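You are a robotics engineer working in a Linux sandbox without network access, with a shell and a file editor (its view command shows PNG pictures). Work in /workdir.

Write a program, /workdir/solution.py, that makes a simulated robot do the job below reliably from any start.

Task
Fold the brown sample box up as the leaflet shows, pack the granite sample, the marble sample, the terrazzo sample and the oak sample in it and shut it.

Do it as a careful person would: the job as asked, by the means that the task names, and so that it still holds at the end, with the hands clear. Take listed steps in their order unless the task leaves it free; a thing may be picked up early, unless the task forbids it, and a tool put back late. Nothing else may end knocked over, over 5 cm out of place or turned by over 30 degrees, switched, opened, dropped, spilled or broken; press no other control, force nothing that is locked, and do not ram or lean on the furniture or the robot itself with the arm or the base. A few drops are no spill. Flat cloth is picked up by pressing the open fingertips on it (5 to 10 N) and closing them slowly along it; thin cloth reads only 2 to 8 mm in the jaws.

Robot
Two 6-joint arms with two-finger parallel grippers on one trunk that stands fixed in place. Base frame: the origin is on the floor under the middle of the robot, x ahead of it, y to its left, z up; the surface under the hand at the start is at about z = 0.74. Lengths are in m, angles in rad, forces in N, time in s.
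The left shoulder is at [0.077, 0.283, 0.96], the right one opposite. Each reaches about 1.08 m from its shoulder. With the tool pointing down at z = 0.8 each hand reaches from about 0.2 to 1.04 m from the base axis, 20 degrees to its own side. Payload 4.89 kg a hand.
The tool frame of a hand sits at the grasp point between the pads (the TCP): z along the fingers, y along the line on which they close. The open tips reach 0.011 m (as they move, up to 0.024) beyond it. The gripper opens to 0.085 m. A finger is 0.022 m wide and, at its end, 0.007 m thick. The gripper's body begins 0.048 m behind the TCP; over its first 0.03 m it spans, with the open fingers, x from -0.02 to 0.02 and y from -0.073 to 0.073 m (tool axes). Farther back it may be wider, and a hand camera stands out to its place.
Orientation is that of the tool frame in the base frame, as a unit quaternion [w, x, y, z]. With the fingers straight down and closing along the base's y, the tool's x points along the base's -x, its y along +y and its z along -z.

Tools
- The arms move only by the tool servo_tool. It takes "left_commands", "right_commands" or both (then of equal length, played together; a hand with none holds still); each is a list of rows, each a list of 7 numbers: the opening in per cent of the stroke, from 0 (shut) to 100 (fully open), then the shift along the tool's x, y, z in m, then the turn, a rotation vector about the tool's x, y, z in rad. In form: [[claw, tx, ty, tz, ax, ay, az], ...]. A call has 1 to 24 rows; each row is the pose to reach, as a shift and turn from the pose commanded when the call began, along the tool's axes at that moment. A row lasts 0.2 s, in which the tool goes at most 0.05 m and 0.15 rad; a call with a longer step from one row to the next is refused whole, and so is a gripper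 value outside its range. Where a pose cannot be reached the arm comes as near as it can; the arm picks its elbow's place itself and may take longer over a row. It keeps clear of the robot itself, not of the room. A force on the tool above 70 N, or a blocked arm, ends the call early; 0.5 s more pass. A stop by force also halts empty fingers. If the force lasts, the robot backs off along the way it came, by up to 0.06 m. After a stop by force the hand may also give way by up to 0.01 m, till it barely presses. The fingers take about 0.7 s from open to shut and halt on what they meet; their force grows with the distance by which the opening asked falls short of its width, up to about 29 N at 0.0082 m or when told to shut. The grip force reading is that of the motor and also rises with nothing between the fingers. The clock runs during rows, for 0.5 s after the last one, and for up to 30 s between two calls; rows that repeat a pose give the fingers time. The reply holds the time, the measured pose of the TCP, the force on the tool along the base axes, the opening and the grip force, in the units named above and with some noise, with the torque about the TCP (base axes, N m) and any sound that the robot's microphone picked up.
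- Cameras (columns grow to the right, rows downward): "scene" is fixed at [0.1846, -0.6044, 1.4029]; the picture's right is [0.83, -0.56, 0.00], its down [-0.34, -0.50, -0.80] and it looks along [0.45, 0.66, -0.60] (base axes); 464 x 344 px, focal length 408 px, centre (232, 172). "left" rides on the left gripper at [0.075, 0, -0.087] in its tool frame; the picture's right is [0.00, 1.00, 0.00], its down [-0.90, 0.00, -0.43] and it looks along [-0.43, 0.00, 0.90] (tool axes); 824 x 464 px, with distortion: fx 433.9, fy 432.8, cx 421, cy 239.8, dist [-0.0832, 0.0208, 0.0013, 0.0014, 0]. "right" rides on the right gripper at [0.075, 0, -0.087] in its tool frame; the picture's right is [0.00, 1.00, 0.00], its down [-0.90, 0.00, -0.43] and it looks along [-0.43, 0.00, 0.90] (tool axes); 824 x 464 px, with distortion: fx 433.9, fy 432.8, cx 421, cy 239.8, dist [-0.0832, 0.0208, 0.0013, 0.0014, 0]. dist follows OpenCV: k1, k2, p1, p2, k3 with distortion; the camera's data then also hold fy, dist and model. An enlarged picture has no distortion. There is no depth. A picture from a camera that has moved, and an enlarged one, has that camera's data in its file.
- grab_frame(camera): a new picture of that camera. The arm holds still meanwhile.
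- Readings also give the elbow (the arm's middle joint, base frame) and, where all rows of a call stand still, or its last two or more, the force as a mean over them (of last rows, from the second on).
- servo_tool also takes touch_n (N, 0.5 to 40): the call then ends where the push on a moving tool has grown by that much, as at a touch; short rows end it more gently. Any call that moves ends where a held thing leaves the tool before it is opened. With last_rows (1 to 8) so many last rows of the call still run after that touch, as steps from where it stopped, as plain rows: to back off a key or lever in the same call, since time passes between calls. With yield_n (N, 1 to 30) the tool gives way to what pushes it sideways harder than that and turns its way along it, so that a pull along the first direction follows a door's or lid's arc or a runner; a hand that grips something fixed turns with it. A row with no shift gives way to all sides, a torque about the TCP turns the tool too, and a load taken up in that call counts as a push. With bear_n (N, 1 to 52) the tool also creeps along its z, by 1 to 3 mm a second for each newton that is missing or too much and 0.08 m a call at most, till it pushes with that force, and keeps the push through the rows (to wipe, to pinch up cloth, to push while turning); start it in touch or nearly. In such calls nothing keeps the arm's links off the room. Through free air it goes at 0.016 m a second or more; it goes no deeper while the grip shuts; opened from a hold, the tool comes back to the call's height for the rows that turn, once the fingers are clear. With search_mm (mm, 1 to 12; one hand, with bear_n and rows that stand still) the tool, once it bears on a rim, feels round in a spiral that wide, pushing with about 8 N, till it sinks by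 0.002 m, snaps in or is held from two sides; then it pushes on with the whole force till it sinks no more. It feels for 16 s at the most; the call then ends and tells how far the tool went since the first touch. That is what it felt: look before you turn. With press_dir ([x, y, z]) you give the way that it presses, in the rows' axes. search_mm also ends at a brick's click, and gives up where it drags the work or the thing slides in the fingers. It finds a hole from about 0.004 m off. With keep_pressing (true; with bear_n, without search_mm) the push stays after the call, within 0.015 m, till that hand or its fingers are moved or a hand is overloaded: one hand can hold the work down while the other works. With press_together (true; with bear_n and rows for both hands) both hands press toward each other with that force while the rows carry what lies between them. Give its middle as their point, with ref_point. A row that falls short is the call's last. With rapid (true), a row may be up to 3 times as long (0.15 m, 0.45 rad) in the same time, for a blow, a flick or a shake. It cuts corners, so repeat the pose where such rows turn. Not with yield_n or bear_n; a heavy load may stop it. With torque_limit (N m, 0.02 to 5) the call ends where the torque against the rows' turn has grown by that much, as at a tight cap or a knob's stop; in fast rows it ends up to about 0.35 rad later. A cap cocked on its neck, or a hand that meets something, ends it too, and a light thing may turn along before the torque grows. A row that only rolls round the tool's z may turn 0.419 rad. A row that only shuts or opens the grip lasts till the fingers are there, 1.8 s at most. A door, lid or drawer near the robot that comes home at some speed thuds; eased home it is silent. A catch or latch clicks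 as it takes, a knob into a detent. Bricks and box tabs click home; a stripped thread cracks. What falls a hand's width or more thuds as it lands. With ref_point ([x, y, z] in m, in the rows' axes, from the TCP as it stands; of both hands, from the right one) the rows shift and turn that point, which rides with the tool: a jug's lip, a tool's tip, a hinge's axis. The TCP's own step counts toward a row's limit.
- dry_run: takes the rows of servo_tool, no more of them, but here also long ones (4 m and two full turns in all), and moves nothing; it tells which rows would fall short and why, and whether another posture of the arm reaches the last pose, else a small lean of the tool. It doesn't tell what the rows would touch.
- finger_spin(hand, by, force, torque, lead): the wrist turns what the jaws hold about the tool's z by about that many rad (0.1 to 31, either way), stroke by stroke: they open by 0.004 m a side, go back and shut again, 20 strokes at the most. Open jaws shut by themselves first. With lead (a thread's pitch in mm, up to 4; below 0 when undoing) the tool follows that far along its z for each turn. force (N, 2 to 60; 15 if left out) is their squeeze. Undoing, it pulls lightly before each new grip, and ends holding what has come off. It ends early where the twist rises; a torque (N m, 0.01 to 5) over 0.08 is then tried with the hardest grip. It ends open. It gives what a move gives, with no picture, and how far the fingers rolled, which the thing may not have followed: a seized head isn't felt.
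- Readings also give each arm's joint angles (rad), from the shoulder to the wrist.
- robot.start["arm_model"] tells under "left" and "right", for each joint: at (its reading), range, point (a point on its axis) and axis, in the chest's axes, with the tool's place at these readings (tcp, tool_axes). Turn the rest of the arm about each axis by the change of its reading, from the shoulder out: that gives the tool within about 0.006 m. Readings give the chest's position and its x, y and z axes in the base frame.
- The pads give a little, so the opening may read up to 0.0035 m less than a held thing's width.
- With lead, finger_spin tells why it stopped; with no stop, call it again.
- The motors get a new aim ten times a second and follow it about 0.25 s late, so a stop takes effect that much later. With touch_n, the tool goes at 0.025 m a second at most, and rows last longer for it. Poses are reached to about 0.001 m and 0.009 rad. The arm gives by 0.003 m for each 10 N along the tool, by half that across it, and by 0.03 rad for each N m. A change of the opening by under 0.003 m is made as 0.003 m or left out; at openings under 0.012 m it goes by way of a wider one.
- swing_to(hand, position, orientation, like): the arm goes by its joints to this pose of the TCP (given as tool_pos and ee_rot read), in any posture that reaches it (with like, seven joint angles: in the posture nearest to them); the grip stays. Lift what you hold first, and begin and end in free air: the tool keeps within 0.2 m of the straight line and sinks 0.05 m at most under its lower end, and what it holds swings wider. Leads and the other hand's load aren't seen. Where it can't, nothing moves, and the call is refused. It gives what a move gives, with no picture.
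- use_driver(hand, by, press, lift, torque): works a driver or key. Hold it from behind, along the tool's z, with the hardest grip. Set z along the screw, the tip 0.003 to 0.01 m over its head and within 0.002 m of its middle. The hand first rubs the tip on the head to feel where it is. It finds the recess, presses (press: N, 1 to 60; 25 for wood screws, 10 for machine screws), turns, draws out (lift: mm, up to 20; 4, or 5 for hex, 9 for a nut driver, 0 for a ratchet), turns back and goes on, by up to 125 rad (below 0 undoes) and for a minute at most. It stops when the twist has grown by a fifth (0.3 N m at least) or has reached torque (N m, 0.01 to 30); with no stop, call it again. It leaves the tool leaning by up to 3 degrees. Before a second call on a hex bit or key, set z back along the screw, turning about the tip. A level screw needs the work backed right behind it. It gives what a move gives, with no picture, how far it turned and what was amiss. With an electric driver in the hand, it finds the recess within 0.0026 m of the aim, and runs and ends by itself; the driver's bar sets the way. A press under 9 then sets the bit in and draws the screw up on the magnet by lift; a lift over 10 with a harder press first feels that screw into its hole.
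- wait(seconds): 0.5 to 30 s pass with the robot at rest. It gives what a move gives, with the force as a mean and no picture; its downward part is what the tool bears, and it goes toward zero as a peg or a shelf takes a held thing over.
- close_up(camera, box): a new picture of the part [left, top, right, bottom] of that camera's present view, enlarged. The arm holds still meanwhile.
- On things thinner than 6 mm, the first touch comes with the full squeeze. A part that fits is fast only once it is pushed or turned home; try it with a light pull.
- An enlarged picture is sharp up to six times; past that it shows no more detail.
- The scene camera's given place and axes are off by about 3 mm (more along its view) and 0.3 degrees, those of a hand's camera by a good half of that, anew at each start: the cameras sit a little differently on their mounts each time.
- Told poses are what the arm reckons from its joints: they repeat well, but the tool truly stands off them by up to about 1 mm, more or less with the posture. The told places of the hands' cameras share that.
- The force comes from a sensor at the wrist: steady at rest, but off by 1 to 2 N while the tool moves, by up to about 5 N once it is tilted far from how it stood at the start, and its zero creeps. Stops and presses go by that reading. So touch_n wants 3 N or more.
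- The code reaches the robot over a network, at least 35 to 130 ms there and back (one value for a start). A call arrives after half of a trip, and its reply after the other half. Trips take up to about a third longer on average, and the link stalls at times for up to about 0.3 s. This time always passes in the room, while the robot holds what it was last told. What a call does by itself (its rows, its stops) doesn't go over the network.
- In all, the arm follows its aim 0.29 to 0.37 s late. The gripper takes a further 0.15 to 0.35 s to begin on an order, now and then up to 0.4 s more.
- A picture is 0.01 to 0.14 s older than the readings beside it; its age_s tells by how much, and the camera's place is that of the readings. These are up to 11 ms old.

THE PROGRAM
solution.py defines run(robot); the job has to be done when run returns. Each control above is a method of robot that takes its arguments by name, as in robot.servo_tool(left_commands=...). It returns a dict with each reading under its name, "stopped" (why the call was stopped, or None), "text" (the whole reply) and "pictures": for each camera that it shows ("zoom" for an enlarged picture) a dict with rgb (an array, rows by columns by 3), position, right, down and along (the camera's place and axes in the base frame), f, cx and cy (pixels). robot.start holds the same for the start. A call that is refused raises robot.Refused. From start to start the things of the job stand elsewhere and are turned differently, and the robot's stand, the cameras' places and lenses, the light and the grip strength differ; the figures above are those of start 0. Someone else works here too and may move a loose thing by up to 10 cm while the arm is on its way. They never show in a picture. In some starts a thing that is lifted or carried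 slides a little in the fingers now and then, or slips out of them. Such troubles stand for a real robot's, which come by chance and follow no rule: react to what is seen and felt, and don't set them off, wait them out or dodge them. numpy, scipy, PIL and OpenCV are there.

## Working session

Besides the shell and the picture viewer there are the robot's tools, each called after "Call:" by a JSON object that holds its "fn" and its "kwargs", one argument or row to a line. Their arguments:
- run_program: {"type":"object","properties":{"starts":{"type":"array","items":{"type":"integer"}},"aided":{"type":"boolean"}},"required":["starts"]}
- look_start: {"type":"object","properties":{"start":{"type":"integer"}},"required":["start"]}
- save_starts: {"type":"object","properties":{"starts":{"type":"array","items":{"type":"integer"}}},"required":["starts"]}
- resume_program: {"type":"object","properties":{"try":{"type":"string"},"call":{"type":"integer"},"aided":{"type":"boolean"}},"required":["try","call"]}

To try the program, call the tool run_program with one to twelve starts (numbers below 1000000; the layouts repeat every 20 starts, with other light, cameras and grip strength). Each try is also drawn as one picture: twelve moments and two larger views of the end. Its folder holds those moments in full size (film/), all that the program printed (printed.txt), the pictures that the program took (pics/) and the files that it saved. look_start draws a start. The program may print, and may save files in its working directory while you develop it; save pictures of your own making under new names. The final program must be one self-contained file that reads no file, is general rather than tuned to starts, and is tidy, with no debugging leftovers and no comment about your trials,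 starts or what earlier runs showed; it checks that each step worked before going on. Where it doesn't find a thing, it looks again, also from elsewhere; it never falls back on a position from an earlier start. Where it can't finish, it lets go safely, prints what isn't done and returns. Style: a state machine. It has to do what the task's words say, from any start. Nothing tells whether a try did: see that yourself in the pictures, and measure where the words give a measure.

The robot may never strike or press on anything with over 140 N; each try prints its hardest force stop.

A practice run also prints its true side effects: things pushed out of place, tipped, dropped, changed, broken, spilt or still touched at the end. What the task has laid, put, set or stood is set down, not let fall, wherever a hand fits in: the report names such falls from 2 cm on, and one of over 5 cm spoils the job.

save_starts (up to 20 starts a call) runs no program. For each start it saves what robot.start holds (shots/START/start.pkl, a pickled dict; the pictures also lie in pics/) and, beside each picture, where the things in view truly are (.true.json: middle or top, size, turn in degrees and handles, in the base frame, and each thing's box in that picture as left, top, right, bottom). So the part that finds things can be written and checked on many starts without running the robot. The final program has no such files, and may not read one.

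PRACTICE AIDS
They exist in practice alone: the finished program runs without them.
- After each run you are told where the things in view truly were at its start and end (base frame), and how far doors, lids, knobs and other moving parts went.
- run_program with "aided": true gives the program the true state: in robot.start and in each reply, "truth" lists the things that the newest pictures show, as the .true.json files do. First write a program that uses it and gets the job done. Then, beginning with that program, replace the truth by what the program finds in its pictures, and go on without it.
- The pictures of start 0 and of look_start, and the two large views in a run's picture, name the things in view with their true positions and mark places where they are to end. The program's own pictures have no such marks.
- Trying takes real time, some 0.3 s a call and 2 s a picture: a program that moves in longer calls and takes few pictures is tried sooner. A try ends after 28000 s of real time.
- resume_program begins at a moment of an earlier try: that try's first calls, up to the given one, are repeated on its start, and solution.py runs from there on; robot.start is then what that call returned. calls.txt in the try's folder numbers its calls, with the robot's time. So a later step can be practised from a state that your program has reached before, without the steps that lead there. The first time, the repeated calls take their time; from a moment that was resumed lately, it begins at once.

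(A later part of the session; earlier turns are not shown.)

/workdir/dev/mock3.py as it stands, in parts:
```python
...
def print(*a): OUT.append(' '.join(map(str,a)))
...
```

```bash
cd /workdir; cat src/e_job.py; cat src/z_aid.py
```

```text
    # ---- packing

    def grasp_pose(self, place, width, flip, height=0, gap=None):
        """The jaws span that side of a sample at a place, with the camera to the one or the other end."""
        across = U if width == SAMPLE[0] else V
        return place.pose(Z * (3 + height), pointing(-Z, flip * np.cross(across, Z)), tip(width), gap)

    def carry_way(self, grasp, drop, height, detour):
        """From a grasp up to that height, by the detour's points and round with the wrist, to above the slot."""
        spots = [grasp.point] + [self.box.to_base(point) for point in detour] + [drop.point]
        shares = [0] + [0.5] * len(detour) + [1]
        return [Pose(vec(*spot[:2], grasp.point[2] + height), between(grasp, drop, share).axes, grasp.gap)
                for spot, share in zip(spots, shares)]

    def plan_carry(self, sample, slot):
        """The lowest way on which a hand can take a sample to a slot, well clear of the leaflet if may be; or None."""
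        goal, width = self.sight.in_slot(slot), slot.width
        obstacles = self.sight.obstacles(but=sample, with_box=True)
        if obstacles.query(sample_points(goal))[0].min() < 3.5:
            return None
        place = self.box.from_base(sample.origin)
        detours = [[]] + [[vec(u, place[1], 0), vec(u, 40, 0)] for u in (175, 205, -190) if place[1] > 60]

        def room(hand, way, obstacles, load=None):
            starts = {hand: way[:1], self.other(hand): [self.parking(self.other(hand))]}
            return self.rig.margin({hand: way}, obstacles, load, starts)

        def flips(hand, place, opening, height, enough):
            ways = {flip: [self.grasp_pose(place, width, flip, z, width + opening) for z in (90, height)] for flip in (1, -1)}
            return [flip for flip, way in ways.items() if room(hand, way, obstacles) > enough]

        for hand in sorted(self.rig.hands, key=lambda h: -self.own(h) @ place):
            takes, puts = flips(hand, sample, 18, 0, 2), flips(hand, goal, 8, 8, 0)
            for berth in (24, 12, 0):
                grown = self.sight.obstacles(sample, True, berth)
                for height, detour, take, put in product((80, 110, 150, 200, 250), detours, takes, puts):
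                    grasp, drop = self.grasp_pose(sample, width, take, gap=width), self.grasp_pose(goal, width, put, 65)
                    way = self.carry_way(grasp, drop, height, detour) + [drop]
                    twist = np.linalg.norm(turn_between(grasp.axes, drop.axes))
                    if twist < 150 and room(hand, way, grown, sample_balls(width)) > 6:
                        return Carry(hand, take, put, height, detour)
        return None

    def parking(self, hand):
        return self.box.pose(vec(-60, 0, 290) + 300 * self.own(hand), gap=0)

    def pack(self):
        self.look(COVER)
        self.find_samples()
        loose, packed = self.sight.loose, self.sight.packed
        if not loose or len(packed) == len(SAMPLE_NAMES):
            return self.tuck_wings
        vacant = [slot for slot in SLOTS if slot not in packed and (slot.layer == 0 or slot._replace(layer=0) in packed)]
        strays = [sample for sample in loose if sample.origin[2] > TABLE]  # they have fallen into the box
        for slot, sample in product(vacant, strays or sorted(loose, key=lambda s: SAMPLE_NAMES.index(loose[s]))):
            plan = self.plan_carry(sample, slot)
            if plan:
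                self.carry(sample, slot, plan)
                return self.pack
        if not strays:
            raise Snag("no sample can be taken to the box")
        u, v, _ = self.box.from_base(strays[0].origin)
        packed[Slot(u, v, 0, 0, strays[0].heading - self.box.heading)] = loose.pop(strays[0])
        return self.pack

    def take_sample(self, hand, sample, width, flip):
        """Look at a sample from close by and grip it."""
        self.travel({hand: self.grasp_pose(sample, width, flip, 90, 85), self.other(hand): self.parking(self.other(hand))})
        seen = self.sight.inspect(self.sight.take(hand), sample)
        twist = (seen.heading - sample.heading + 90) % 180 - 90 if seen else 90
        if abs(twist) > 15 or seen.distance(sample) > 12:
            raise Snag("the sample is not where it was")
        place = Place(seen.x, seen.y, sample.heading + twist, height=seen.origin[2] - TABLE)
        hand.move(self.grasp_pose(place, width, flip, 30, width + 18))
        hand.approach(self.grasp_pose(place, width, flip))
        hand.set_gap(0)
        if abs(hand.gap - width) > 4:
            raise Snag("the sample is not between the fingers")
        return self.sight.loose.pop(seen)

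    def set_down(self, hand, goal):
        """Lower the sample till it rests, which is early if it has slid in the fingers."""
        hand.tare()
        for newtons in (5, 8):
            hand.move(goal._replace(point=goal.point - Z * 5, gap=None), step=6, touch=newtons, carrying=True)
            if hand.pose.point[2] < goal.point[2] + 14:
                return
        raise Snag("something is in the sample's way")

    def carry(self, sample, slot, plan):
        hand = plan.hand
        name = self.take_sample(hand, sample, slot.width, plan.take)
        grasp, drop = hand.aim, self.grasp_pose(self.sight.in_slot(slot), slot.width, plan.put)
        way = self.carry_way(grasp, drop, plan.height, plan.detour)
        try:
            hand.move(*way, drop._replace(point=drop.point + Z * 65), step=30, dwell=1, carrying=True)
            self.set_down(hand, drop)
        except Snag:
            self.rig.wait(1)
            if hand.gap > slot.width / 2:  # still held: back to where it lay
                passed = np.argmin([np.linalg.norm(pose.point[:2] - hand.aim.point[:2]) for pose in way])
                hand.move(hand.shifted(Z * (way[0].point[2] - hand.aim.point[2])), *way[passed::-1], step=30, carrying=True)
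                self.set_down(hand, grasp)
            raise
        hand.set_gap(hand.gap + 8)
        hand.move(self.nudge(hand, Z * 70), step=25)
        self.sight.packed[slot] = name

    # ---- leaflet step 8: shutting

    def wing_spot(self, s, back, lid, out=0, height=0):
        """Where a finger holds a wing tucked in, or that far outside and above it."""
        hinge, along, inward = lid_axes(back, lid)
        return hinge + 120 * along + 21 * inward + s * U * (82 + out) + Z * height

    def push_pose(self, s, lean, tilt, *station):
        """A corner of the shut fingers lies on a wing."""
        axes = pointing(-swing(swing(Z, -V, tilt), s * U, lean), -U)
        return self.box.pose(self.wing_spot(s, *station), axes, tip() + vec(11 * s, 7, 0), 0)

    def hook_pose(self, s, lean, *station, gap=40):
        """The open jaws lie round the lid's edge: one finger on a wing, the other behind the lid."""
        tilt = np.interp(sum(station[:2]), [60, 150], [0.55 * lean - 35, 10])
        outward = swing(s * U, swing(V, Z, tilt), 30)
        axes = pointing(-swing(swing(Z, -V, tilt), outward, lean), -s * outward)
        return self.box.pose(self.wing_spot(s, *station), axes, tip(gap) + vec(11 * s, -gap / 2, 0), gap)

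    def tuck_ways(self, option, *stations):
        s, lean, *push = option
        return {self.rear: [self.hook_pose(s, lean, *station) for station in stations],
                self.front: [self.push_pose(-s, *push, *station) for station in stations]}

    def tuck_wings(self):
        """Push both wings in and bring the lid over, till the side walls hold them."""
        self.look(COVER + WINGS)
        back, lid = self.folds["back"], self.folds["lid"]
        if back + lid > 130:
            return self.tuck_flap if min(self.folds[wing] for wing in WINGS) > 75 else self.reopen
        onward = [p for p in ((55, 27), (68, 31), (80, 36), (89, 42), (91, 50), (91, 63, 1.5)) if p[0] > back + 5]
        above, beside, leave = (back, lid, 40, 90), (back, lid, 40), [(91, 61, 11, 5), (91, 61, 25, 60)]

        def room(option):
            whole = self.tuck_ways(option, above, beside, (back, lid), *onward, *leave)
            return self.rig.margin(whole, self.sight.obstacles(), starts=self.tuck_ways(option, above))

        option, _ = self.choose(TUCKS, room, enough=12)
        self.snagged[option] += 1  # should the lid spring open again, another way comes first
        self.travel({hand: way[0] for hand, way in self.tuck_ways(option, above).items()})
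        self.rig.move(self.tuck_ways(option, beside), step=20, dwell=1)
        for hand in self.rig.hands:
            hand.tare()
        self.rig.move(self.tuck_ways(option, (back, lid)), step=5, dwell=1)
        self.rig.move(self.tuck_ways(option, *onward), step=8, dwell=1)
        self.rig.move(self.tuck_ways(option, *leave), step=10)
        self.folds.update(dict.fromkeys(WINGS, 88), back=90, lid=61)
        return self.tuck_wings

    def flap_hook_pose(self, lid, flap, height=0):
        """The open jaws lie round the flap's hinge: one finger on the flap, the other on the lid."""
        hinge, along, inward = lid_axes(90, lid)
        _, v, z = on_panel(hinge + LID * along, along, inward, flap, 15) + height * swing(Z, -V, 32)
        return self.roll_pose(0, -1, v, z, 32, 23)

    def tuck_flap(self):
        """Back the box with one hand; with the other, lower the lid and guide the flap in behind the front wall."""
        self.look(COVER + WINGS + ["flap"])
        back, lid, flap = (self.folds[name] for name in COVER + ["flap"])
        if back + lid < 130:
            return self.tuck_wings
        if back + lid > 165 and flap < 78:
            return self.reopen
        if back + lid > 169.5:
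            return self.press_lid
        hand, backer, lid = self.front, self.rear, back + lid - 90

        def behind(v, z):
            return self.box.pose(vec(0, v, z), leaning(V, 15, V), tip() - 11 * U, 0)

        self.travel({backer: behind(108, 90), hand: self.flap_hook_pose(lid, flap, 60)})
        backer.approach(behind(104, 38))
        backer.move(behind(WALL_V, 38), step=4)
        hand.approach(self.flap_hook_pose(lid, flap, 18))
        path = [(lid, flap), (max(lid, 68), flap), (max(lid, 68), 120), (78, 117), (83, 102)]
        hand.move(*[self.flap_hook_pose(*p) for p in path], step=3, dwell=1)
        hand.move(self.flap_hook_pose(83, 102, 20), self.flap_hook_pose(83, 102, 60), step=10)
        backer.move(self.nudge(backer, 15 * V), self.nudge(backer, 20 * V + Z * 60), step=15)
        self.folds.update(back=89, lid=83, flap=94)
        return self.tuck_flap

    def press_lid(self):
        """Press the lid down, and look whether it stays flush with the rim."""
        hand, spot = self.front, vec(0, -55, 0)
        self.travel({hand: self.pin_pose(hand, spot, 110)})
        hand.tare()
        hand.move(self.pin_pose(hand, spot, RIM - 0.5), step=4, dwell=1, touch=12)
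        self.rig.wait(CREEP)
        hand.move(self.nudge(hand, Z * 20), step=10)
        self.folds.update(back=88, lid=91, flap=89)
        self.look(COVER + ["flap"])
        shut = self.folds["back"] + self.folds["lid"] > 176.5 and self.folds["flap"] > 78
        return None if shut else self.tuck_flap

    def reopen(self):
        """A wing or the flap has stayed outside: lift the lid by the flap till it springs open."""
        hand, axes = self.front, leaning(-V, 55, -U)

        def under(v, z):
            return self.box.pose(vec(0, v, z), axes, tip_edge(axes, V), 0)

        self.travel({hand: under(-150, 70)})
        hand.approach(under(-150, 28), under(-125, 28))
        hand.move(under(-91, 28), under(-91, 58), under(-80, 80), under(-58, 124), under(-14, 175), step=8)
        hand.move(under(-80, 190), step=20)
        self.folds.update(dict.fromkeys(WINGS, 62), back=46, lid=38, flap=55)
        return self.fold_wings


def run(robot):
    Job(robot).run()


# ================= development only: truth-fed sight and logging
import json, pickle, builtins, inspect
LOG=open('log.txt','w')
def print(*a): LOG.write(' '.join(map(str,a))+'\n'); LOG.flush()
np.set_printoptions(precision=1,suppress=True,linewidth=200)
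SHORT={'right side':'Rs','left side':'Ls','right front ear':'Rfe','left front ear':'Lfe','right back ear':'Rbe','left back ear':'Lbe','front wall':'F','wall top':'T','inner wall':'I','back wall':'B','lid':'Lid','lid flap':'Fl','right lid wing':'Rw','left lid wing':'Lw'}
BX='brown sample box'
class Spy:
    def __init__(s,r):
        s.r=r; s.start=r.start; s.Refused=r.Refused; s.T={}; s.last={}; s.n=0; s.job=None; s.note(r.start)
        if 'left_tool_pos' not in s.start or 'arm_model' not in s.start:
            s.start={**START0,**s.start,**r.wait(seconds=.5)}
    def note(s,r):
        if 'truth' in r: s.T={t['name']:t for t in r['truth']}; s.last.update(s.T)
    def angles(s): return ' '.join('%s=%.0f'%(k,s.T[BX+' '+n]['now']) for n,k in SHORT.items() if BX+' '+n in s.T and abs(s.T[BX+' '+n]['now'])>=1.5)
    def __getattr__(s,name):
        f=getattr(s.r,name)
        def call(**kw):
            r=f(**kw); s.reply=r; s.n+=1; s.note(r); j=s.job
            if name=='dry_run' and 'short' in r['text']: print('  dry',inspect.stack(0)[3].function,r['text'][:110])
            if j is not None and name not in('grab_frame','dry_run') and j.sight.box is not None:
                fr=[x for x in inspect.stack(0)[1:8] if x.function not in('move','call','wait')]
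                o='%d t%.0f %s'%(s.n,r['t'],'<'.join(x.function for x in fr[:2] if x.function!='run'))
                for k,h in(('A',j.front),('B',j.rear)):
                    p=j.box.from_base(np.array(r[h.name+'_tool_pos'])*1000+Rotation.from_quat(np.roll(r[h.name+'_ee_rot'],-1)).apply([0,0,24]))
                    if p[2]<225:
                        g=r[h.name+'_finger_gap']*1000
                        o+=' %s(%.0f %.0f %.0f)F(%.0f %.0f %.0f)'%(k,*p,*((np.array(r[h.name+'_contact_force'])-h.zero)@j.box.axes))+('g%.1f'%g if g>1 else '')
                b=s.T.get(BX)
                o+=' '+s.angles()+(' |%.0f %.0f'%tuple(j.box.from_base(np.array(b['centre'])*1000)[:2])+(' tilt%s'%b['tilt'] if b['tilt'] else '') if b else '')
                extra=[l for l in r['text'].split('\n') if l and not l.startswith(('t:','left_','right_','chest','left joints','right joints','stops so far')) and 'as much as was asked' not in l]
                print(o+(' !'+str(extra) if extra else ''))
            return r
        return call
def true_place(T):
    b=T[BX]; C=np.array(b['centre'][:2]); th=np.radians(b['yaw']); num=den=0
    for n in ('lid flap','lid','inner wall','wall top','back wall','front wall'):
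        t=T.get(BX+' '+n)
        if t and 'pivot' in t:
            d=np.array(t['pivot'][:2])-C; e=-(d[0]*np.cos(th)+d[1]*np.sin(th)); v=-d[0]*np.sin(th)+d[1]*np.cos(th); num+=e*v; den+=v*v
    if den>0.03: th+=np.clip(num/den,-.009,.009)
    th=np.degrees(th)
    return Place(*C*1000,th,1) if abs(th)<90 else Place(*C*1000,(th+360)%360-180,-1)
def true_folds(T,sense):
    o={}
    for name in CREASES:
        if isinstance(name,tuple): n=('right ' if name[1]*sense>0 else 'left ')+{'wing':'lid wing'}.get(name[0],name[0])
        else: n={'front':'front wall','top':'wall top','inner':'inner wall','back':'back wall','lid':'lid','flap':'lid flap'}[name]
        if BX+' '+n in T: o[name]=T[BX+' '+n]['now']
    return o
LEAF={0:(.268,.812,-.168,.828),1:(.14,.748,-.26,.852),2:(.12,.92,-.308,.968),3:(.22,.84,-.24,.852),4:(.2,.72,-.252,.78),5:(.268,.972,-.16,.94),6:(.28,.892,-.14,.828),7:(.12,.892,-.32,.9),8:(.24,.78,-.172,.84),9:(.28,.772,-.148,.772),10:(.42,.744,-.04,.672),11:(.188,.896,-.248,.904),12:(.24,.924,-.2,.916),13:(.08,.712,-.34,.736),14:(.08,.892,-.332,.856),15:(.32,.856,-.12,.936),16:(.18,.784,-.24,.744),17:(.06,.868,-.372,.948),18:(.3,.884,-.14,.884),19:(.22,.816,-.188,.764)}
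WHERE=[(.505,.07),(.496,.032),(.639,.069),(.555,.065),(.533,-.074),(.66,.067),(.562,.185),(.631,-.108),(.556,.039),(.498,.097),(.533,.113),(.602,-.043),(.617,.083),(.445,-.104),(.559,-.06),(.665,.019),(.535,-.033),(.63,.003),(.617,.007),(.548,-.14)]
RealSight=Sight
def sn(n): return n[0].replace('front ear','fe').replace('back ear','be')[:2]+'NF'[n[1]>0] if isinstance(n,tuple) else n[:2]
class Sight(RealSight):
    k=0
    def take(s,hand):
        v=RealSight.take(s,hand); spy=s.rig.robot; o,=(h for h in s.rig.hands if h is not hand); pic=spy.reply['pictures'][hand.name]
        v.raw=dict(pic={**pic,'rgb':cv2.imencode('.png',pic['rgb'],[cv2.IMWRITE_PNG_COMPRESSION,1])[1].tobytes()},hand=hand.name,pose=tuple(hand.pose),truth=spy.T,arms=np.vstack([placed(gripper_balls(hand.gap),hand.pose.axes,hand.pose.point),o.arm.balls(o.joints,o.pose)]))
        return v
    def save(s,kind,views,**kw):
        s.k+=1; b=s.box and (s.box.x,s.box.y,s.box.heading,s.box.sense)
        pickle.dump(dict(kind=kind,views=[v.raw for v in views],box=b,folds=dict(s.folds),by=inspect.stack(0)[3].function,**kw),open('look%03d.pkl'%s.k,'wb'))
    def fit_box(s,*a,**k): q=RealSight.fit_box(s,*a,**k); s.q.append(q); return q
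    def tell(s,kind,views,ok,panels=()):
        T={}; [T.update(v.raw['truth']) for v in views]; f={}; o='  see%03d %s%s q%s%s'%(s.k,kind,'' if ok else ' LOST',np.int32(max(s.q,key=sum)*100 if kind=='survey' else s.q[-1]*100),' RELOC' if len(s.q)>(3 if panels else 1) and kind!='survey' else '')
        o+=' box(%.0f %.0f %.1f)'%(s.box.x,s.box.y,s.box.heading)
        if BX in T:
            b=true_place(T); f=true_folds(T,b.sense); e=np.r_[b.from_base(s.box.origin)[:2],s.box.heading-b.heading]; o+=' e%s'%e+(' BAD' if np.abs(e*(1,1,2)).max()>(2.9 if kind!='survey' else 6) else '')
        print(o,' '.join('%s=%.0f'%(sn(n),s.folds[n])+('(%+.0f)'%(s.folds[n]-f[n])+' BAD'*int(abs(s.folds[n]-f[n])>6 and n not in('top','inner')) if n in f else '') for n in panels)); return ok
    def find_blank(s,views): s.q=[]; s.save('survey',views); return s.tell('survey',views,RealSight.find_blank(s,views))
    def calibrate(s,views): s.q=[]; s.save('calibrate',views); return s.tell('calibrate',views,RealSight.calibrate(s,views))
    def find_table_edge(s,views): RealSight.find_table_edge(s,views); print('  edge',s.table_edge)
    def follow(s,views,panels): s.q=[]; s.save('follow',views,panels=list(panels)); return s.tell(inspect.stack(0)[2].function,views,RealSight.follow(s,views,panels),panels)
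    def spot_samples(s,views):
        by=inspect.stack(0)[1].function
        if by in('find_samples','take_sample'): s.save('spot',views)
        old={(n,round(p.x/12),round(p.y/12)) for p,n in s.loose.items()}; was=dict(s.loose),len(s.packed); RealSight.spot_samples(s,views)
        if by!='look' or len(was[0])!=len(s.loose) or was[1]!=len(s.packed) or any(min(np.linalg.norm(p.origin-q.origin) for q in was[0])>8 for p in s.loose):
            T=s.rig.robot.last; o='  spot %s:'%by
            for p,n in s.loose.items():
                t=T.get(n+' sample'); o+=' %s(%.0f %.0f %.0f)'%(n[0],p.x,p.y,p.heading)+('e(%.0f %.0f %.0f)'%(p.x-t['centre'][0]*1000,p.y-t['centre'][1]*1000,(p.heading-t['yaw']+90)%180-90) if t else '')
            print(o,'packed',''.join(n[0] for n in s.packed.values()))
    def inspect(s,view,sample):
        s.save('inspect',[view],sample=(sample.x,sample.y,sample.heading)); n=s.loose[sample]; p=RealSight.inspect(s,view,sample); t=s.rig.robot.last.get(n+' sample')
        print('  inspect',n,'was (%.0f %.0f %.0f)'%(sample.x,sample.y,sample.heading),'LOST' if p is None else '(%.0f %.0f %.0f)'%(p.x,p.y,p.heading)+(' e(%.0f %.0f %.0f)'%(p.x-t['centre'][0]*1000,p.y-t['centre'][1]*1000,(p.heading-t['yaw']+90)%180-90) if t else ''))
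        return p
RESUME=None; STOP=None
def run(robot):
    spy=Spy(robot); job=Job(spy); spy.job=job
    if STOP: setattr(job,STOP,lambda: None)
    if RESUME:
        for h in job.rig.hands: h.aim=h.aim._replace(gap=0 if h.gap<6 else h.gap)
        for c in('left','right','scene'): spy.grab_frame(camera=c)
        T={**T0,**spy.last}; S=job.sight; S.box=true_place(spy.last)
        for st,f in(('fold_ears',dict.fromkeys(SIDES,78)),('raise_front',dict.fromkeys(EARS,88)),('roll_front',dict(front=44,top=4,inner=21)),('raise_lid',{**dict.fromkeys(SIDES,89),'front':90,'top':86,'inner':94}),('fold_wings',dict(back=42,lid=23)),('fold_flap',dict.fromkeys(WINGS,62)),('pack',dict(flap=61)),('tuck_wings',{}),('tuck_flap',{**dict.fromkeys(WINGS,88),'back':90,'lid':60})):
            if RESUME!='raise_sides': S.folds.update(f)
            if st==RESUME: break
        S.folds.update(true_folds(spy.last,S.box.sense))
        for c,d in zip(S.cameras.values(),CAMS): c.offset,c.cast,c.gain=np.array(d[0]),np.float32(d[1]),d[2]
        S.leaflet=np.array(LEAFPTS); S.table_edge=TEDGE
        for n in SAMPLE_NAMES:
            t=T.get(n+' sample')
            if t:
                p=Place(t['centre'][0]*1000,t['centre'][1]*1000,t['yaw']); q=S.box.from_base(p.origin)[:2]
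                if RESUME in('tuck_wings','tuck_flap','press_lid','reopen'): S.packed[SLOTS[SAMPLE_NAMES.index(n)]]=n
                elif np.abs(q).max()<90: S.packed[min(SLOTS[:4],key=lambda k:np.hypot(*(q-k[:2])))]=n
                else: S.loose[p]=n
        def survey(): return getattr(job,RESUME)
        job.survey=survey
    bo=job.back_off; cnt=[0]; lk=job.look; seen=Counter()
    class Quit(Exception): pass
    def back_off():
        bo(); cnt[0]+=1
        if cnt[0]>=MAXSNAG: raise Quit
    def look(*a,**k):
        lk(*a,**k); f=inspect.stack(0)[1].function
        if 'hands' not in k and len(a)<2:
            seen[f]+=1
            if seen[f]>{'raise_sides':3,'pack':5}.get(f,2)+EXTRA: raise Quit
    job.back_off=back_off; job.look=look
    try: job.run()
    except Quit: print('QUIT')
    builtins.print('snags',cnt[0],'end t',job.rig.readings['t'],spy.angles())
MAXSNAG=4; EXTRA=3
```

```bash
cd /workdir; export OMP_NUM_THREADS=1 OPENBLAS_NUM_THREADS=1; cat dev/vt.py; python3 dev/vt.py 047_start185 -v @002 | head -20; awk 'length>120 {print FILENAME": "FNR": "length}' src/[a-e]*.py
```

```text
"""offline test of the vision on look*.pkl"""
import sys,pickle,glob,time,os; sys.path.insert(0,'/workdir/dev'); os.chdir('/workdir')
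from multiprocessing import Pool
import looks
exec(''.join(open('/workdir/src/'+f).read()+'\n' for f in('a_base.py','b_vision.py','c_robot.py')))
cv2.setNumThreads(1)
src=open('src/z_aid.py').read(); exec(src[src.index("SHORT="):src.index("class Spy")]); exec(src[src.index("def true_place"):src.index("RealSight=")])
np.set_printoptions(precision=1,suppress=True,linewidth=200)
def sn(n): return n[0].replace('front ear','fe').replace('back ear','be')[:2]+'NF'[n[1]>0] if isinstance(n,tuple) else n[:2]
class R: hands=['left','right']
def mk(s,v):
    p=Pose(*v['pose']); return View(v['pic'],s.cameras[v['hand']],v['arms'] if 'arms' in v else placed(gripper_balls(p.gap),p.axes,p.point))
def draw(v,solids,layer):
    im=np.uint8(np.clip(np.exp(v.light)[...,None]*70+np.dstack([-layer,0*layer,layer]).clip(0)*70,0,255)).copy()
    px,hs=v.hulls(solids)
    for h in hs: cv2.polylines(im,[np.int32(px[h]*16)],True,(0,255,0),1,cv2.LINE_AA,4)
    return im
def truth(d):
    T={}
    for v in d['views']: T.update(v['truth'])
    return T
def err(s,T):
    if BX not in T: return np.zeros(3),{}
    b=true_place(T); f=true_folds(T,b.sense)
    return np.r_[b.from_base(s.box.origin)[:2],s.box.heading-b.heading],f
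def one(run):
    out=[]; s=Sight(R); E=[]
    for f in sorted(glob.glob('runs/%s/look*.pkl'%run)):
        d=looks.load(f); vs=[mk(s,v) for v in d['views']]; T=truth(d); t=time.time(); pn=d.get('panels',[])
        q=[]; fb=Sight.fit_box
        s.fit_box=lambda *a,**k: (q.append(fb(s,*a,**k)),q[-1])[1]
        if d['kind']=='survey': ok=s.find_blank(vs)
        elif d['kind']=='calibrate': ok=s.calibrate(vs)
        elif d['kind']=='follow':
            s.folds={n:d['folds'][n] for n in CREASES}; ok=s.follow(vs,pn)
        else: continue
        e,tf=err(s,T); fe={n:s.folds[n]-tf[n] for n in pn if n in tf}; E.append(e)
        bad=not ok or np.abs(e[:2]).max()>(2.5 if d["kind"]!="survey" else 6) or abs(e[2])>1 or any(abs(x)>5 for n,x in fe.items() if n not in("top","inner")) or len(q)>3
        if bad or VERB: out.append('%s %s %s %s e%s q%s %s %.1fs'%(run[2:],f[-7:-4],d['kind'][0]+str(len(vs)),'' if ok else 'LOST',e,np.int32(q[-1]*100),' '.join('%s=%.0f%+.0f'%(sn(n),tf[n],x) for n,x in fe.items()),time.time()-t)+(' RELOC' if len(q)>3 else ''))
        if f[-7:-4] in SHOW: cv2.imwrite('/tmp/v%s.png'%f[-7:-4],looks.sheet([draw(v,box_solids(s.box,s.folds),v.card) for v in vs],2,1))
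    E=np.array(E); out.append('%s mean %s sd %s cams %s'%(run,E.mean(0),E.std(0),[c.offset for c in s.cameras.values()] if VERB else ''))
    return '\n'.join(out)
VERB='-v' in sys.argv; SHOW=[a[1:] for a in sys.argv if a.startswith('@')]
if __name__=='__main__':
    with Pool(2) as p:
        for o in p.imap(one,[a for a in sys.argv[1:] if a[0] not in '-@']): print(o)
7_start185 001 s4  e[0.1 2.9 0.1] q[27 36 29 18]  4.0s
7_start185 002 c6  e[ 0.5  2.9 -0.1] q[92 92 81 63 95 90]  0.7s
7_start185 003 f2  e[ 0.4  3.3 -0. ] q[91 88] siN=0-2 0.9s
7_start185 004 f1  e[0.7 2.4 0. ] q[91]  0.2s
7_start185 005 f2  e[0.3 3.2 0.1] q[92 86]  1.8s RELOC
7_start185 006 f1  e[0.2 3.8 0.1] q[85]  0.4s
7_start185 007 f2  e[0.4 3.  0.1] q[91 88] siN=78+1 1.8s RELOC
7_start185 008 f2  e[0.6 2.8 0.1] q[90 88] siN=78+1 feN=-0+0 feF=-0+2 beF=-0+3 beN=-0+1 3.0s RELOC
7_start185 009 f1  e[2.  3.1 0. ] q[95]  0.2s
7_start185 010 f1  e[ 1.4  3.5 -0. ] q[87]  0.4s
7_start185 011 f1  e[1.3 2.5 0. ] q[90]  0.2s
7_start185 012 f1  e[1.6 2.1 0. ] q[90]  0.2s
7_start185 013 f2  e[ 0.9  2.1 -0. ] q[89 89] siN=79+1 feN=89-1 feF=90+2 beF=88+4 beN=87+2 3.1s RELOC
7_start185 014 f2  e[1.3 1.8 0.1] q[89 90] fr=0-7 to=-0+8 in=-0+4 1.2s
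7_start185 015 f1  e[2.  1.9 0.1] q[86]  0.4s
7_start185 016 f2  e[1.3 2.  0.1] q[90 87] fr=44-3 to=1+5 in=26+2 2.4s RELOC
7_start185 017 f2  e[1.1 2.2 0.1] q[90 89] fr=44-4 to=1+6 in=26+2 1.2s
7_start185 018 f1  e[ 1.9  3.2 -0. ] q[86]  0.4s
7_start185 019 f2  e[2.3 2.5 0.5] q[91 89] fr=89-0 to=94-11 in=86+8 1.2s
7_start185 020 f2  e[2.  2.7 0.3] q[92 89] ba=-0+1 li=0-1 1.0s
src/a_base.py: 132: 127
src/a_base.py: 223: 124
src/b_vision.py: 57: 130
src/b_vision.py: 96: 128
src/b_vision.py: 191: 125
src/b_vision.py: 286: 122
src/c_robot.py: 200: 124
src/d_job.py: 11: 123
src/d_job.py: 391: 122
src/d_job.py: 505: 123
src/e_job.py: 29: 126
src/e_job.py: 53: 121
src/e_job.py: 68: 123
src/e_job.py: 102: 124
```

View /tmp/v002.png

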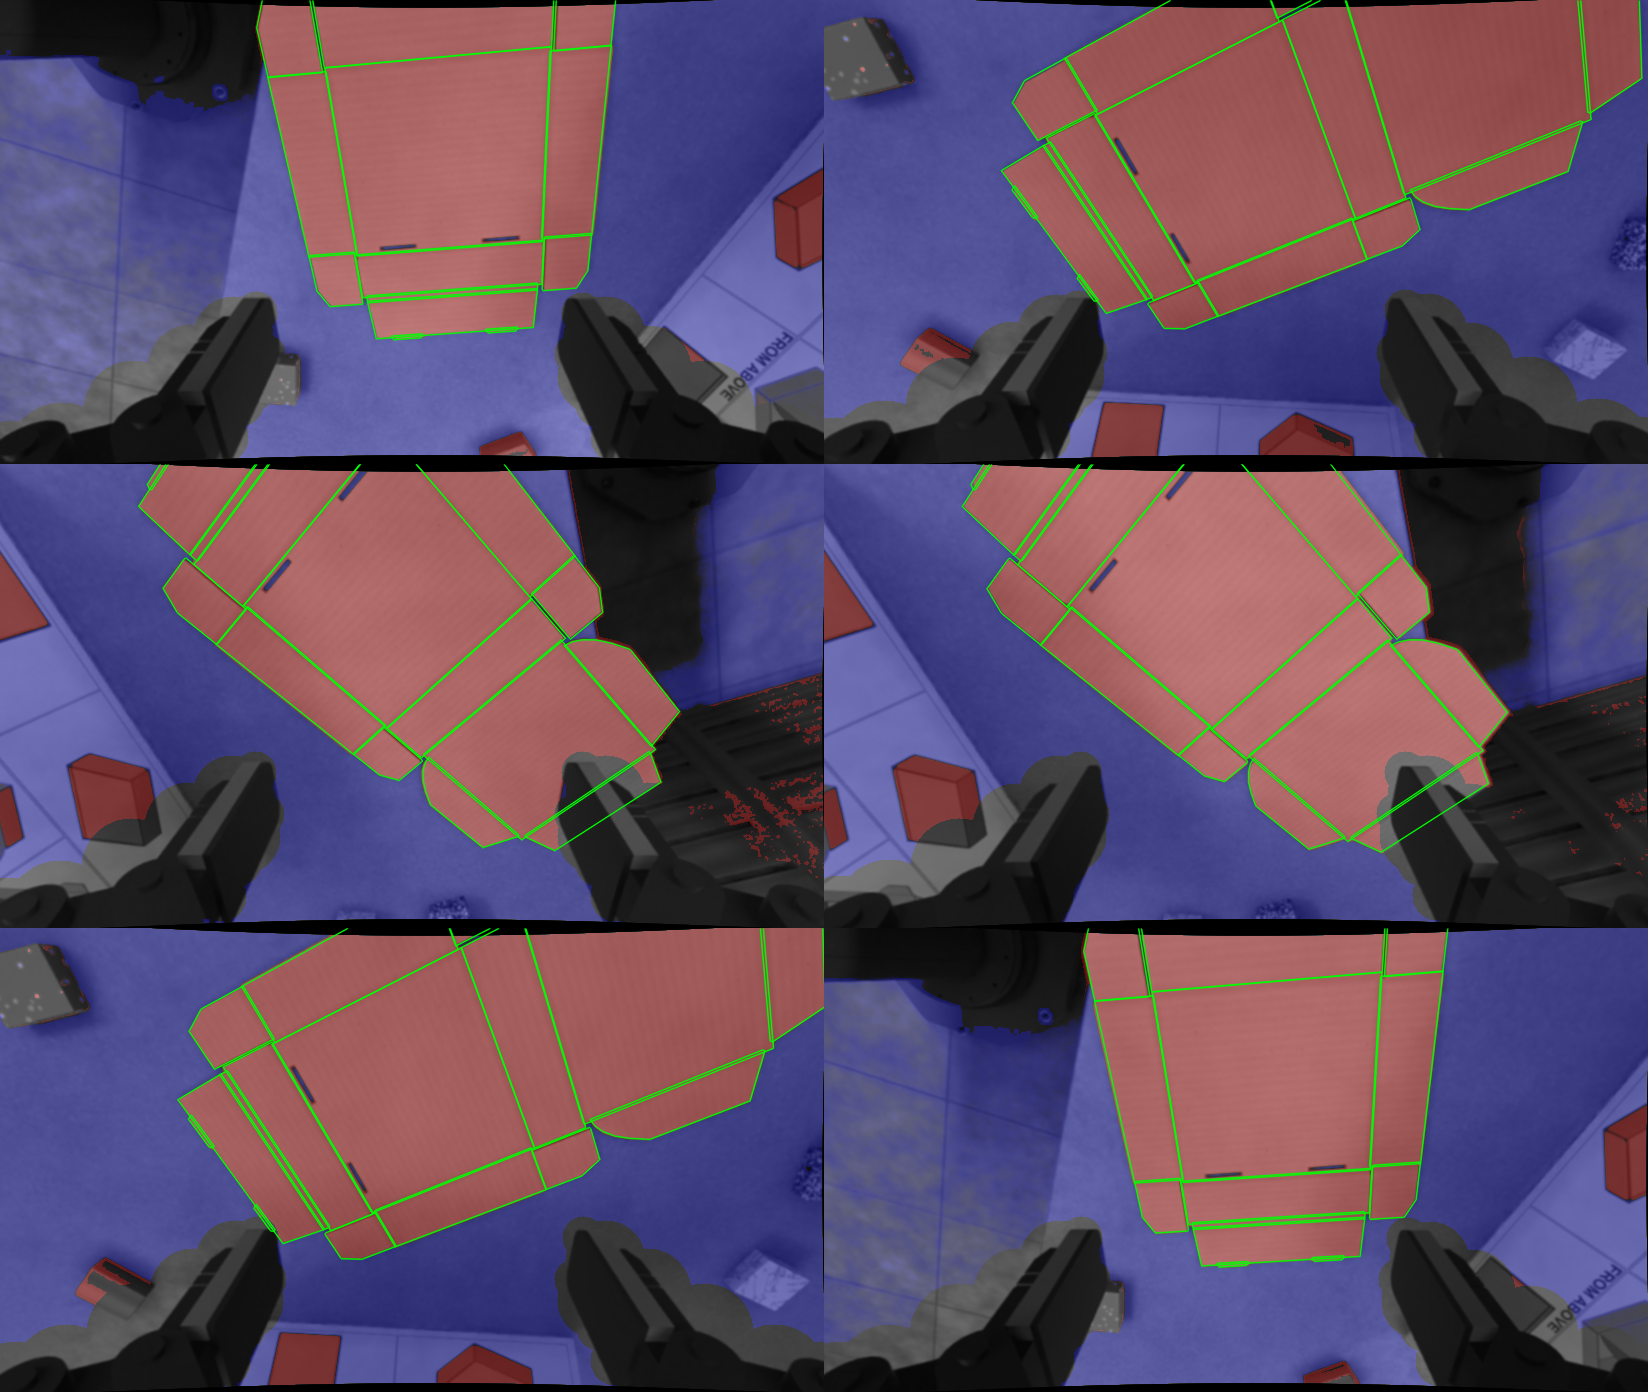

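```bash
cd /workdir; for f in runs/*/log.txt; do l=$(grep -m1 'calibrate' $f); [ -n "$l" ] && { n=${f#*start}; n=${n%/*}; echo "L$((n%20)) ${f:5:14} $l"; }; done | sort -k1,1V | awk '{$3="";$4="";print}' | cut -c1-110
```

```text
L0 038_start120/l   q[95 95 94 95 93 95] box(504 70 8.3) e[-0.9 0.5 0.1]
L0 047_start180/l   q[94 95 93 95 94 95] box(505 70 8.1) e[-0.3 -0.1 -0.1]
L0 056_start200/l   q[95 96 96 94 95 93] box(504 71 8.1) e[-0.6 0.6 -0.1]
L1 036_start101/l   q[95 96 94 93 95 95] box(495 33 -18.8) e[-1.3 0.3 -0.1]
L1 056_start201/l   q[95 94 93 93 94 94] box(495 31 -18.7) e[-0.5 -0.7 -0. ]
L2 038_start122/l   q[96 96 94 94 95 94] box(639 70 -7.0) e[0.1 1.2 0. ]
L2 047_start182/l   q[95 95 96 95 95 95] box(639 70 -7.1) e[ 0.2 1.4 -0.1]
L2 056_start202/l   q[91 94 87 94 94 87] box(640 68 -7.0) e[ 0.9 -0.5 0.1]
L3 036_start103/l   q[95 96 89 95 95 94] box(555 66 -12.8) e[-0.4 1. -0.1]
L4 035_start4/log   q[95 96 95 95 94 95] box(534 -74 17.5) e[ 1. -0.2 0. ]
L4 038_start124/l   q[94 95 96 96 95 95] box(534 -74 17.5) e[ 0.6 -0.3 0.1]
L5 036_start105/l   q[93 84 63 62 95 66] box(659 68 24.8) e[-0.3 1.4 0. ]
L5 038_start125/l   q[89 95 82 82 94 88] box(659 68 24.7) e[-0.6 1.4 -0. ]
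L5 047_start185/l   q[92 92 81 63 95 90] box(659 70 24.6) e[ 0.5 2.9 -0.1]
L6 035_start6/log   q[88 96 88 83 96 84] box(562 184 -39.2) e[0.3 0.6 0. ]
L6 038_start126/l   q[86 96 85 81 93 80] box(562 185 -39.2) e[-0.2 0.4 -0. ]
L6 047_start186/l   q[87 95 91 90 94 87] box(561 185 -39.2) e[-0.5 1. 0. ]
L7 036_start107/l   q[91 94 82 69 94 95] box(631 -108 26.9) e[-0.1 0.5 -0.1]
L7 047_start167/l   q[89 93 90 84 91 90] box(629 -109 26.8) e[-1.7 0.1 -0.2]
L7 056_start167/l   q[94 93 90 86 91 90] box(630 -108 26.8) e[-1.2 0.2 -0.2]
L8 035_start8/log   q[67 94 96 92 95 95] box(556 39 30.2) e[0.2 0.3 0. ]
L8 038_start128/l   q[95 96 96 94 94 95] box(556 38 30.3) e[0.1 0.6 0.1]
L8 047_start168/l   q[96 95 95 89 95 96] box(556 39 30.0) e[ 0.3 -0.2 -0.2]
L9 036_start109/l   q[95 95 95 86 95 95] box(497 98 18.3) e[-0.2 1.4 0.1]
L9 038_start129/l   q[95 95 93 94 95 95] box(498 98 18.3) e[0.3 0.6 0.1]
L9 047_start169/l   q[94 95 94 93 95 95] box(498 97 18.1) e[ 0.5 0.2 -0.1]
L10 038_start130/l   q[95 93 96 96 95 95] box(532 113 0.9) e[-0.8 -0.2 0. ]
L10 047_start190/l   q[94 95 95 96 95 95] box(532 113 0.9) e[-0.6 -0.1 0. ]
L10 056_start210/l   q[96 95 95 87 93 95] box(533 113 1.1) e[ 0. -0.1 0.2]
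L11 036_start111/l   q[92 91 74 75 95 83] box(602 -42 25.2) e[0.1 0.9 0.2]
L11 038_start131/l   q[82 95 82 83 93 73] box(602 -43 25.1) e[-0.3 -0.2 0.2]
L12 038_start132/l   q[91 96 88 74 94 88] box(617 83 31.3) e[ 1.1 -0.2 0.2]
L12 047_start172/l   q[91 95 90 91 95 91] box(616 83 31.2) e[-0.8 0.9 0. ]
L13 036_start113/l   q[94 96 95 95 96 95] box(445 -104 -15.3) e[-0. 0. -0.1]
L13 047_start193/l   q[96 96 95 95 95 95] box(445 -104 -15.2) e[-0.3 -0.5 0. ]
L13 056_start193/l   q[95 96 95 95 96 94] box(444 -104 -15.2) e[-0.4 -0.6 0. ]
L14 036_start114/l   q[87 95 94 96 95 77] box(558 -60 13.6) e[-0.7 0.1 0. ]
L14 038_start134/l   q[96 96 95 96 96 96] box(559 -61 13.6) e[-0.4 0.5 -0. ]
L15 035_start15/lo   q[95 96 92 95 96 95] box(665 19 5.4) e[-0.1 -0.4 0.1]
L15 047_start175/l   q[87 94 95 95 94 93] box(664 19 5.0) e[-0.7 0. -0.3]
L16 036_start116/l   q[93 94 93 87 94 93] box(535 -32 4.3) e[-0.1 0.8 0.2]
L16 038_start136/l   q[95 96 88 91 94 90] box(534 -33 4.3) e[-0.8 -0.4 0.1]
L16 047_start176/l   q[95 95 96 95 95 94] box(534 -33 4.2) e[-0.5 0.1 0. ]
L17 036_start117/l   q[96 95 92 95 95 96] box(630 3 16.7) e[-0.2 0.2 0.2]
L18 036_start118/l   q[94 95 93 94 94 95] box(617 7 11.5) e[ 0.1 0.2 -0. ]
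L19 036_start119/l   q[96 95 94 92 96 93] box(549 -140 -24.5) e[ 0.9 -0.6 -0.1]
```

```bash
cd /workdir; cat runs/0{35,36,38,47,56}_*/log.txt | grep -a 'see... survey' | grep -o 'q\[[^]]*\]' | tr -d 'q[]' | awk '{m=0;for(i=1;i<=NF;i++) if($i>m)m=$i; print m}' | sort -n | head -5 | tr '\n' ' '; echo; for f in runs/0{35,36,38,47,56}_*/log.txt; do grep -a '  see' $f | grep -av 'survey\|calibrate' | sed "s|^|${f:5:12}|"; done | python3 -c "
import sys,re
R=[]
for l in sys.stdin:
    q=[int(x) for x in re.search(r'q\[([^]]*)\]',l)[1].split()]
    R.append((sum(q)/len(q),l.strip()[:150]))
R.sort(); print(len(R)); [print(*r) for r in R[:14]]"
```

```text
80 82 84 85 86 
1584
27.0 038_start122  see041 look q[37 17] RELOC box(645 71 -5.1) e[0.4 1.  0. ] ba=39(-1) li=29(+2)
72.5 036_start114  see047 look q[74 71] box(558 -64 14.4) e[-0.3 -0.3  0.2] li=77(+1)
73.0 036_start105  see041 look q[78 68] box(666 68 26.2) e[ 0.4  1.9 -0.1] ba=38(+0) li=24(+2)
73.0 036_start111  see045 look q[69 77] box(610 -45 25.8) e[ 0.6 -1.3  0.1] li=79(+2)
73.0 036_start111  see046 look q[70 76] box(610 -44 25.8) e[ 0.9 -0.9  0.1] li=90(+1)
73.5 035_start15/  see041 look q[78 69] box(684 27 11.2) e[ 0.4 -1.2  0.1] ba=41(+2) li=20(-3)
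73.5 036_start114  see048 look q[79 68] box(558 -64 14.3) e[-0.1 -0.1  0.1] li=89(-0)
74.0 036_start105  see042 look q[80 68] box(666 68 26.3) e[ 0.5  2.1 -0.1] ba=41(+1) li=24(+1)
75.0 036_start111  see044 look q[73 77] box(610 -45 25.7) e[ 0.3 -1.3 -0. ] ba=88(-1) li=79(+1) fl=96(+34) BAD
75.5 036_start107  see043 look q[82 69] box(646 -105 26.1) e[ 0.9  0.4 -0.2] ba=39(-0) li=23(+1)
75.5 036_start114  see046 look q[77 74] box(558 -64 14.4) e[-0.4 -0.3  0.2] ba=88(-0) li=77(+1) fl=95(+31) BAD
76.5 036_start105  see005 look q[93 60] box(659 67 25.1) e[-0.7  0.1  0.1] siF=79 siN=0
77.0 038_start132  see011 look q[77] RELOC box(621 82 32.2) e[ 1.7 -0.6  0.2]
78.0 036_start107  see012 look q[78] box(636 -108 26.8) e[ 1.1 -0.2 -0.2]
```

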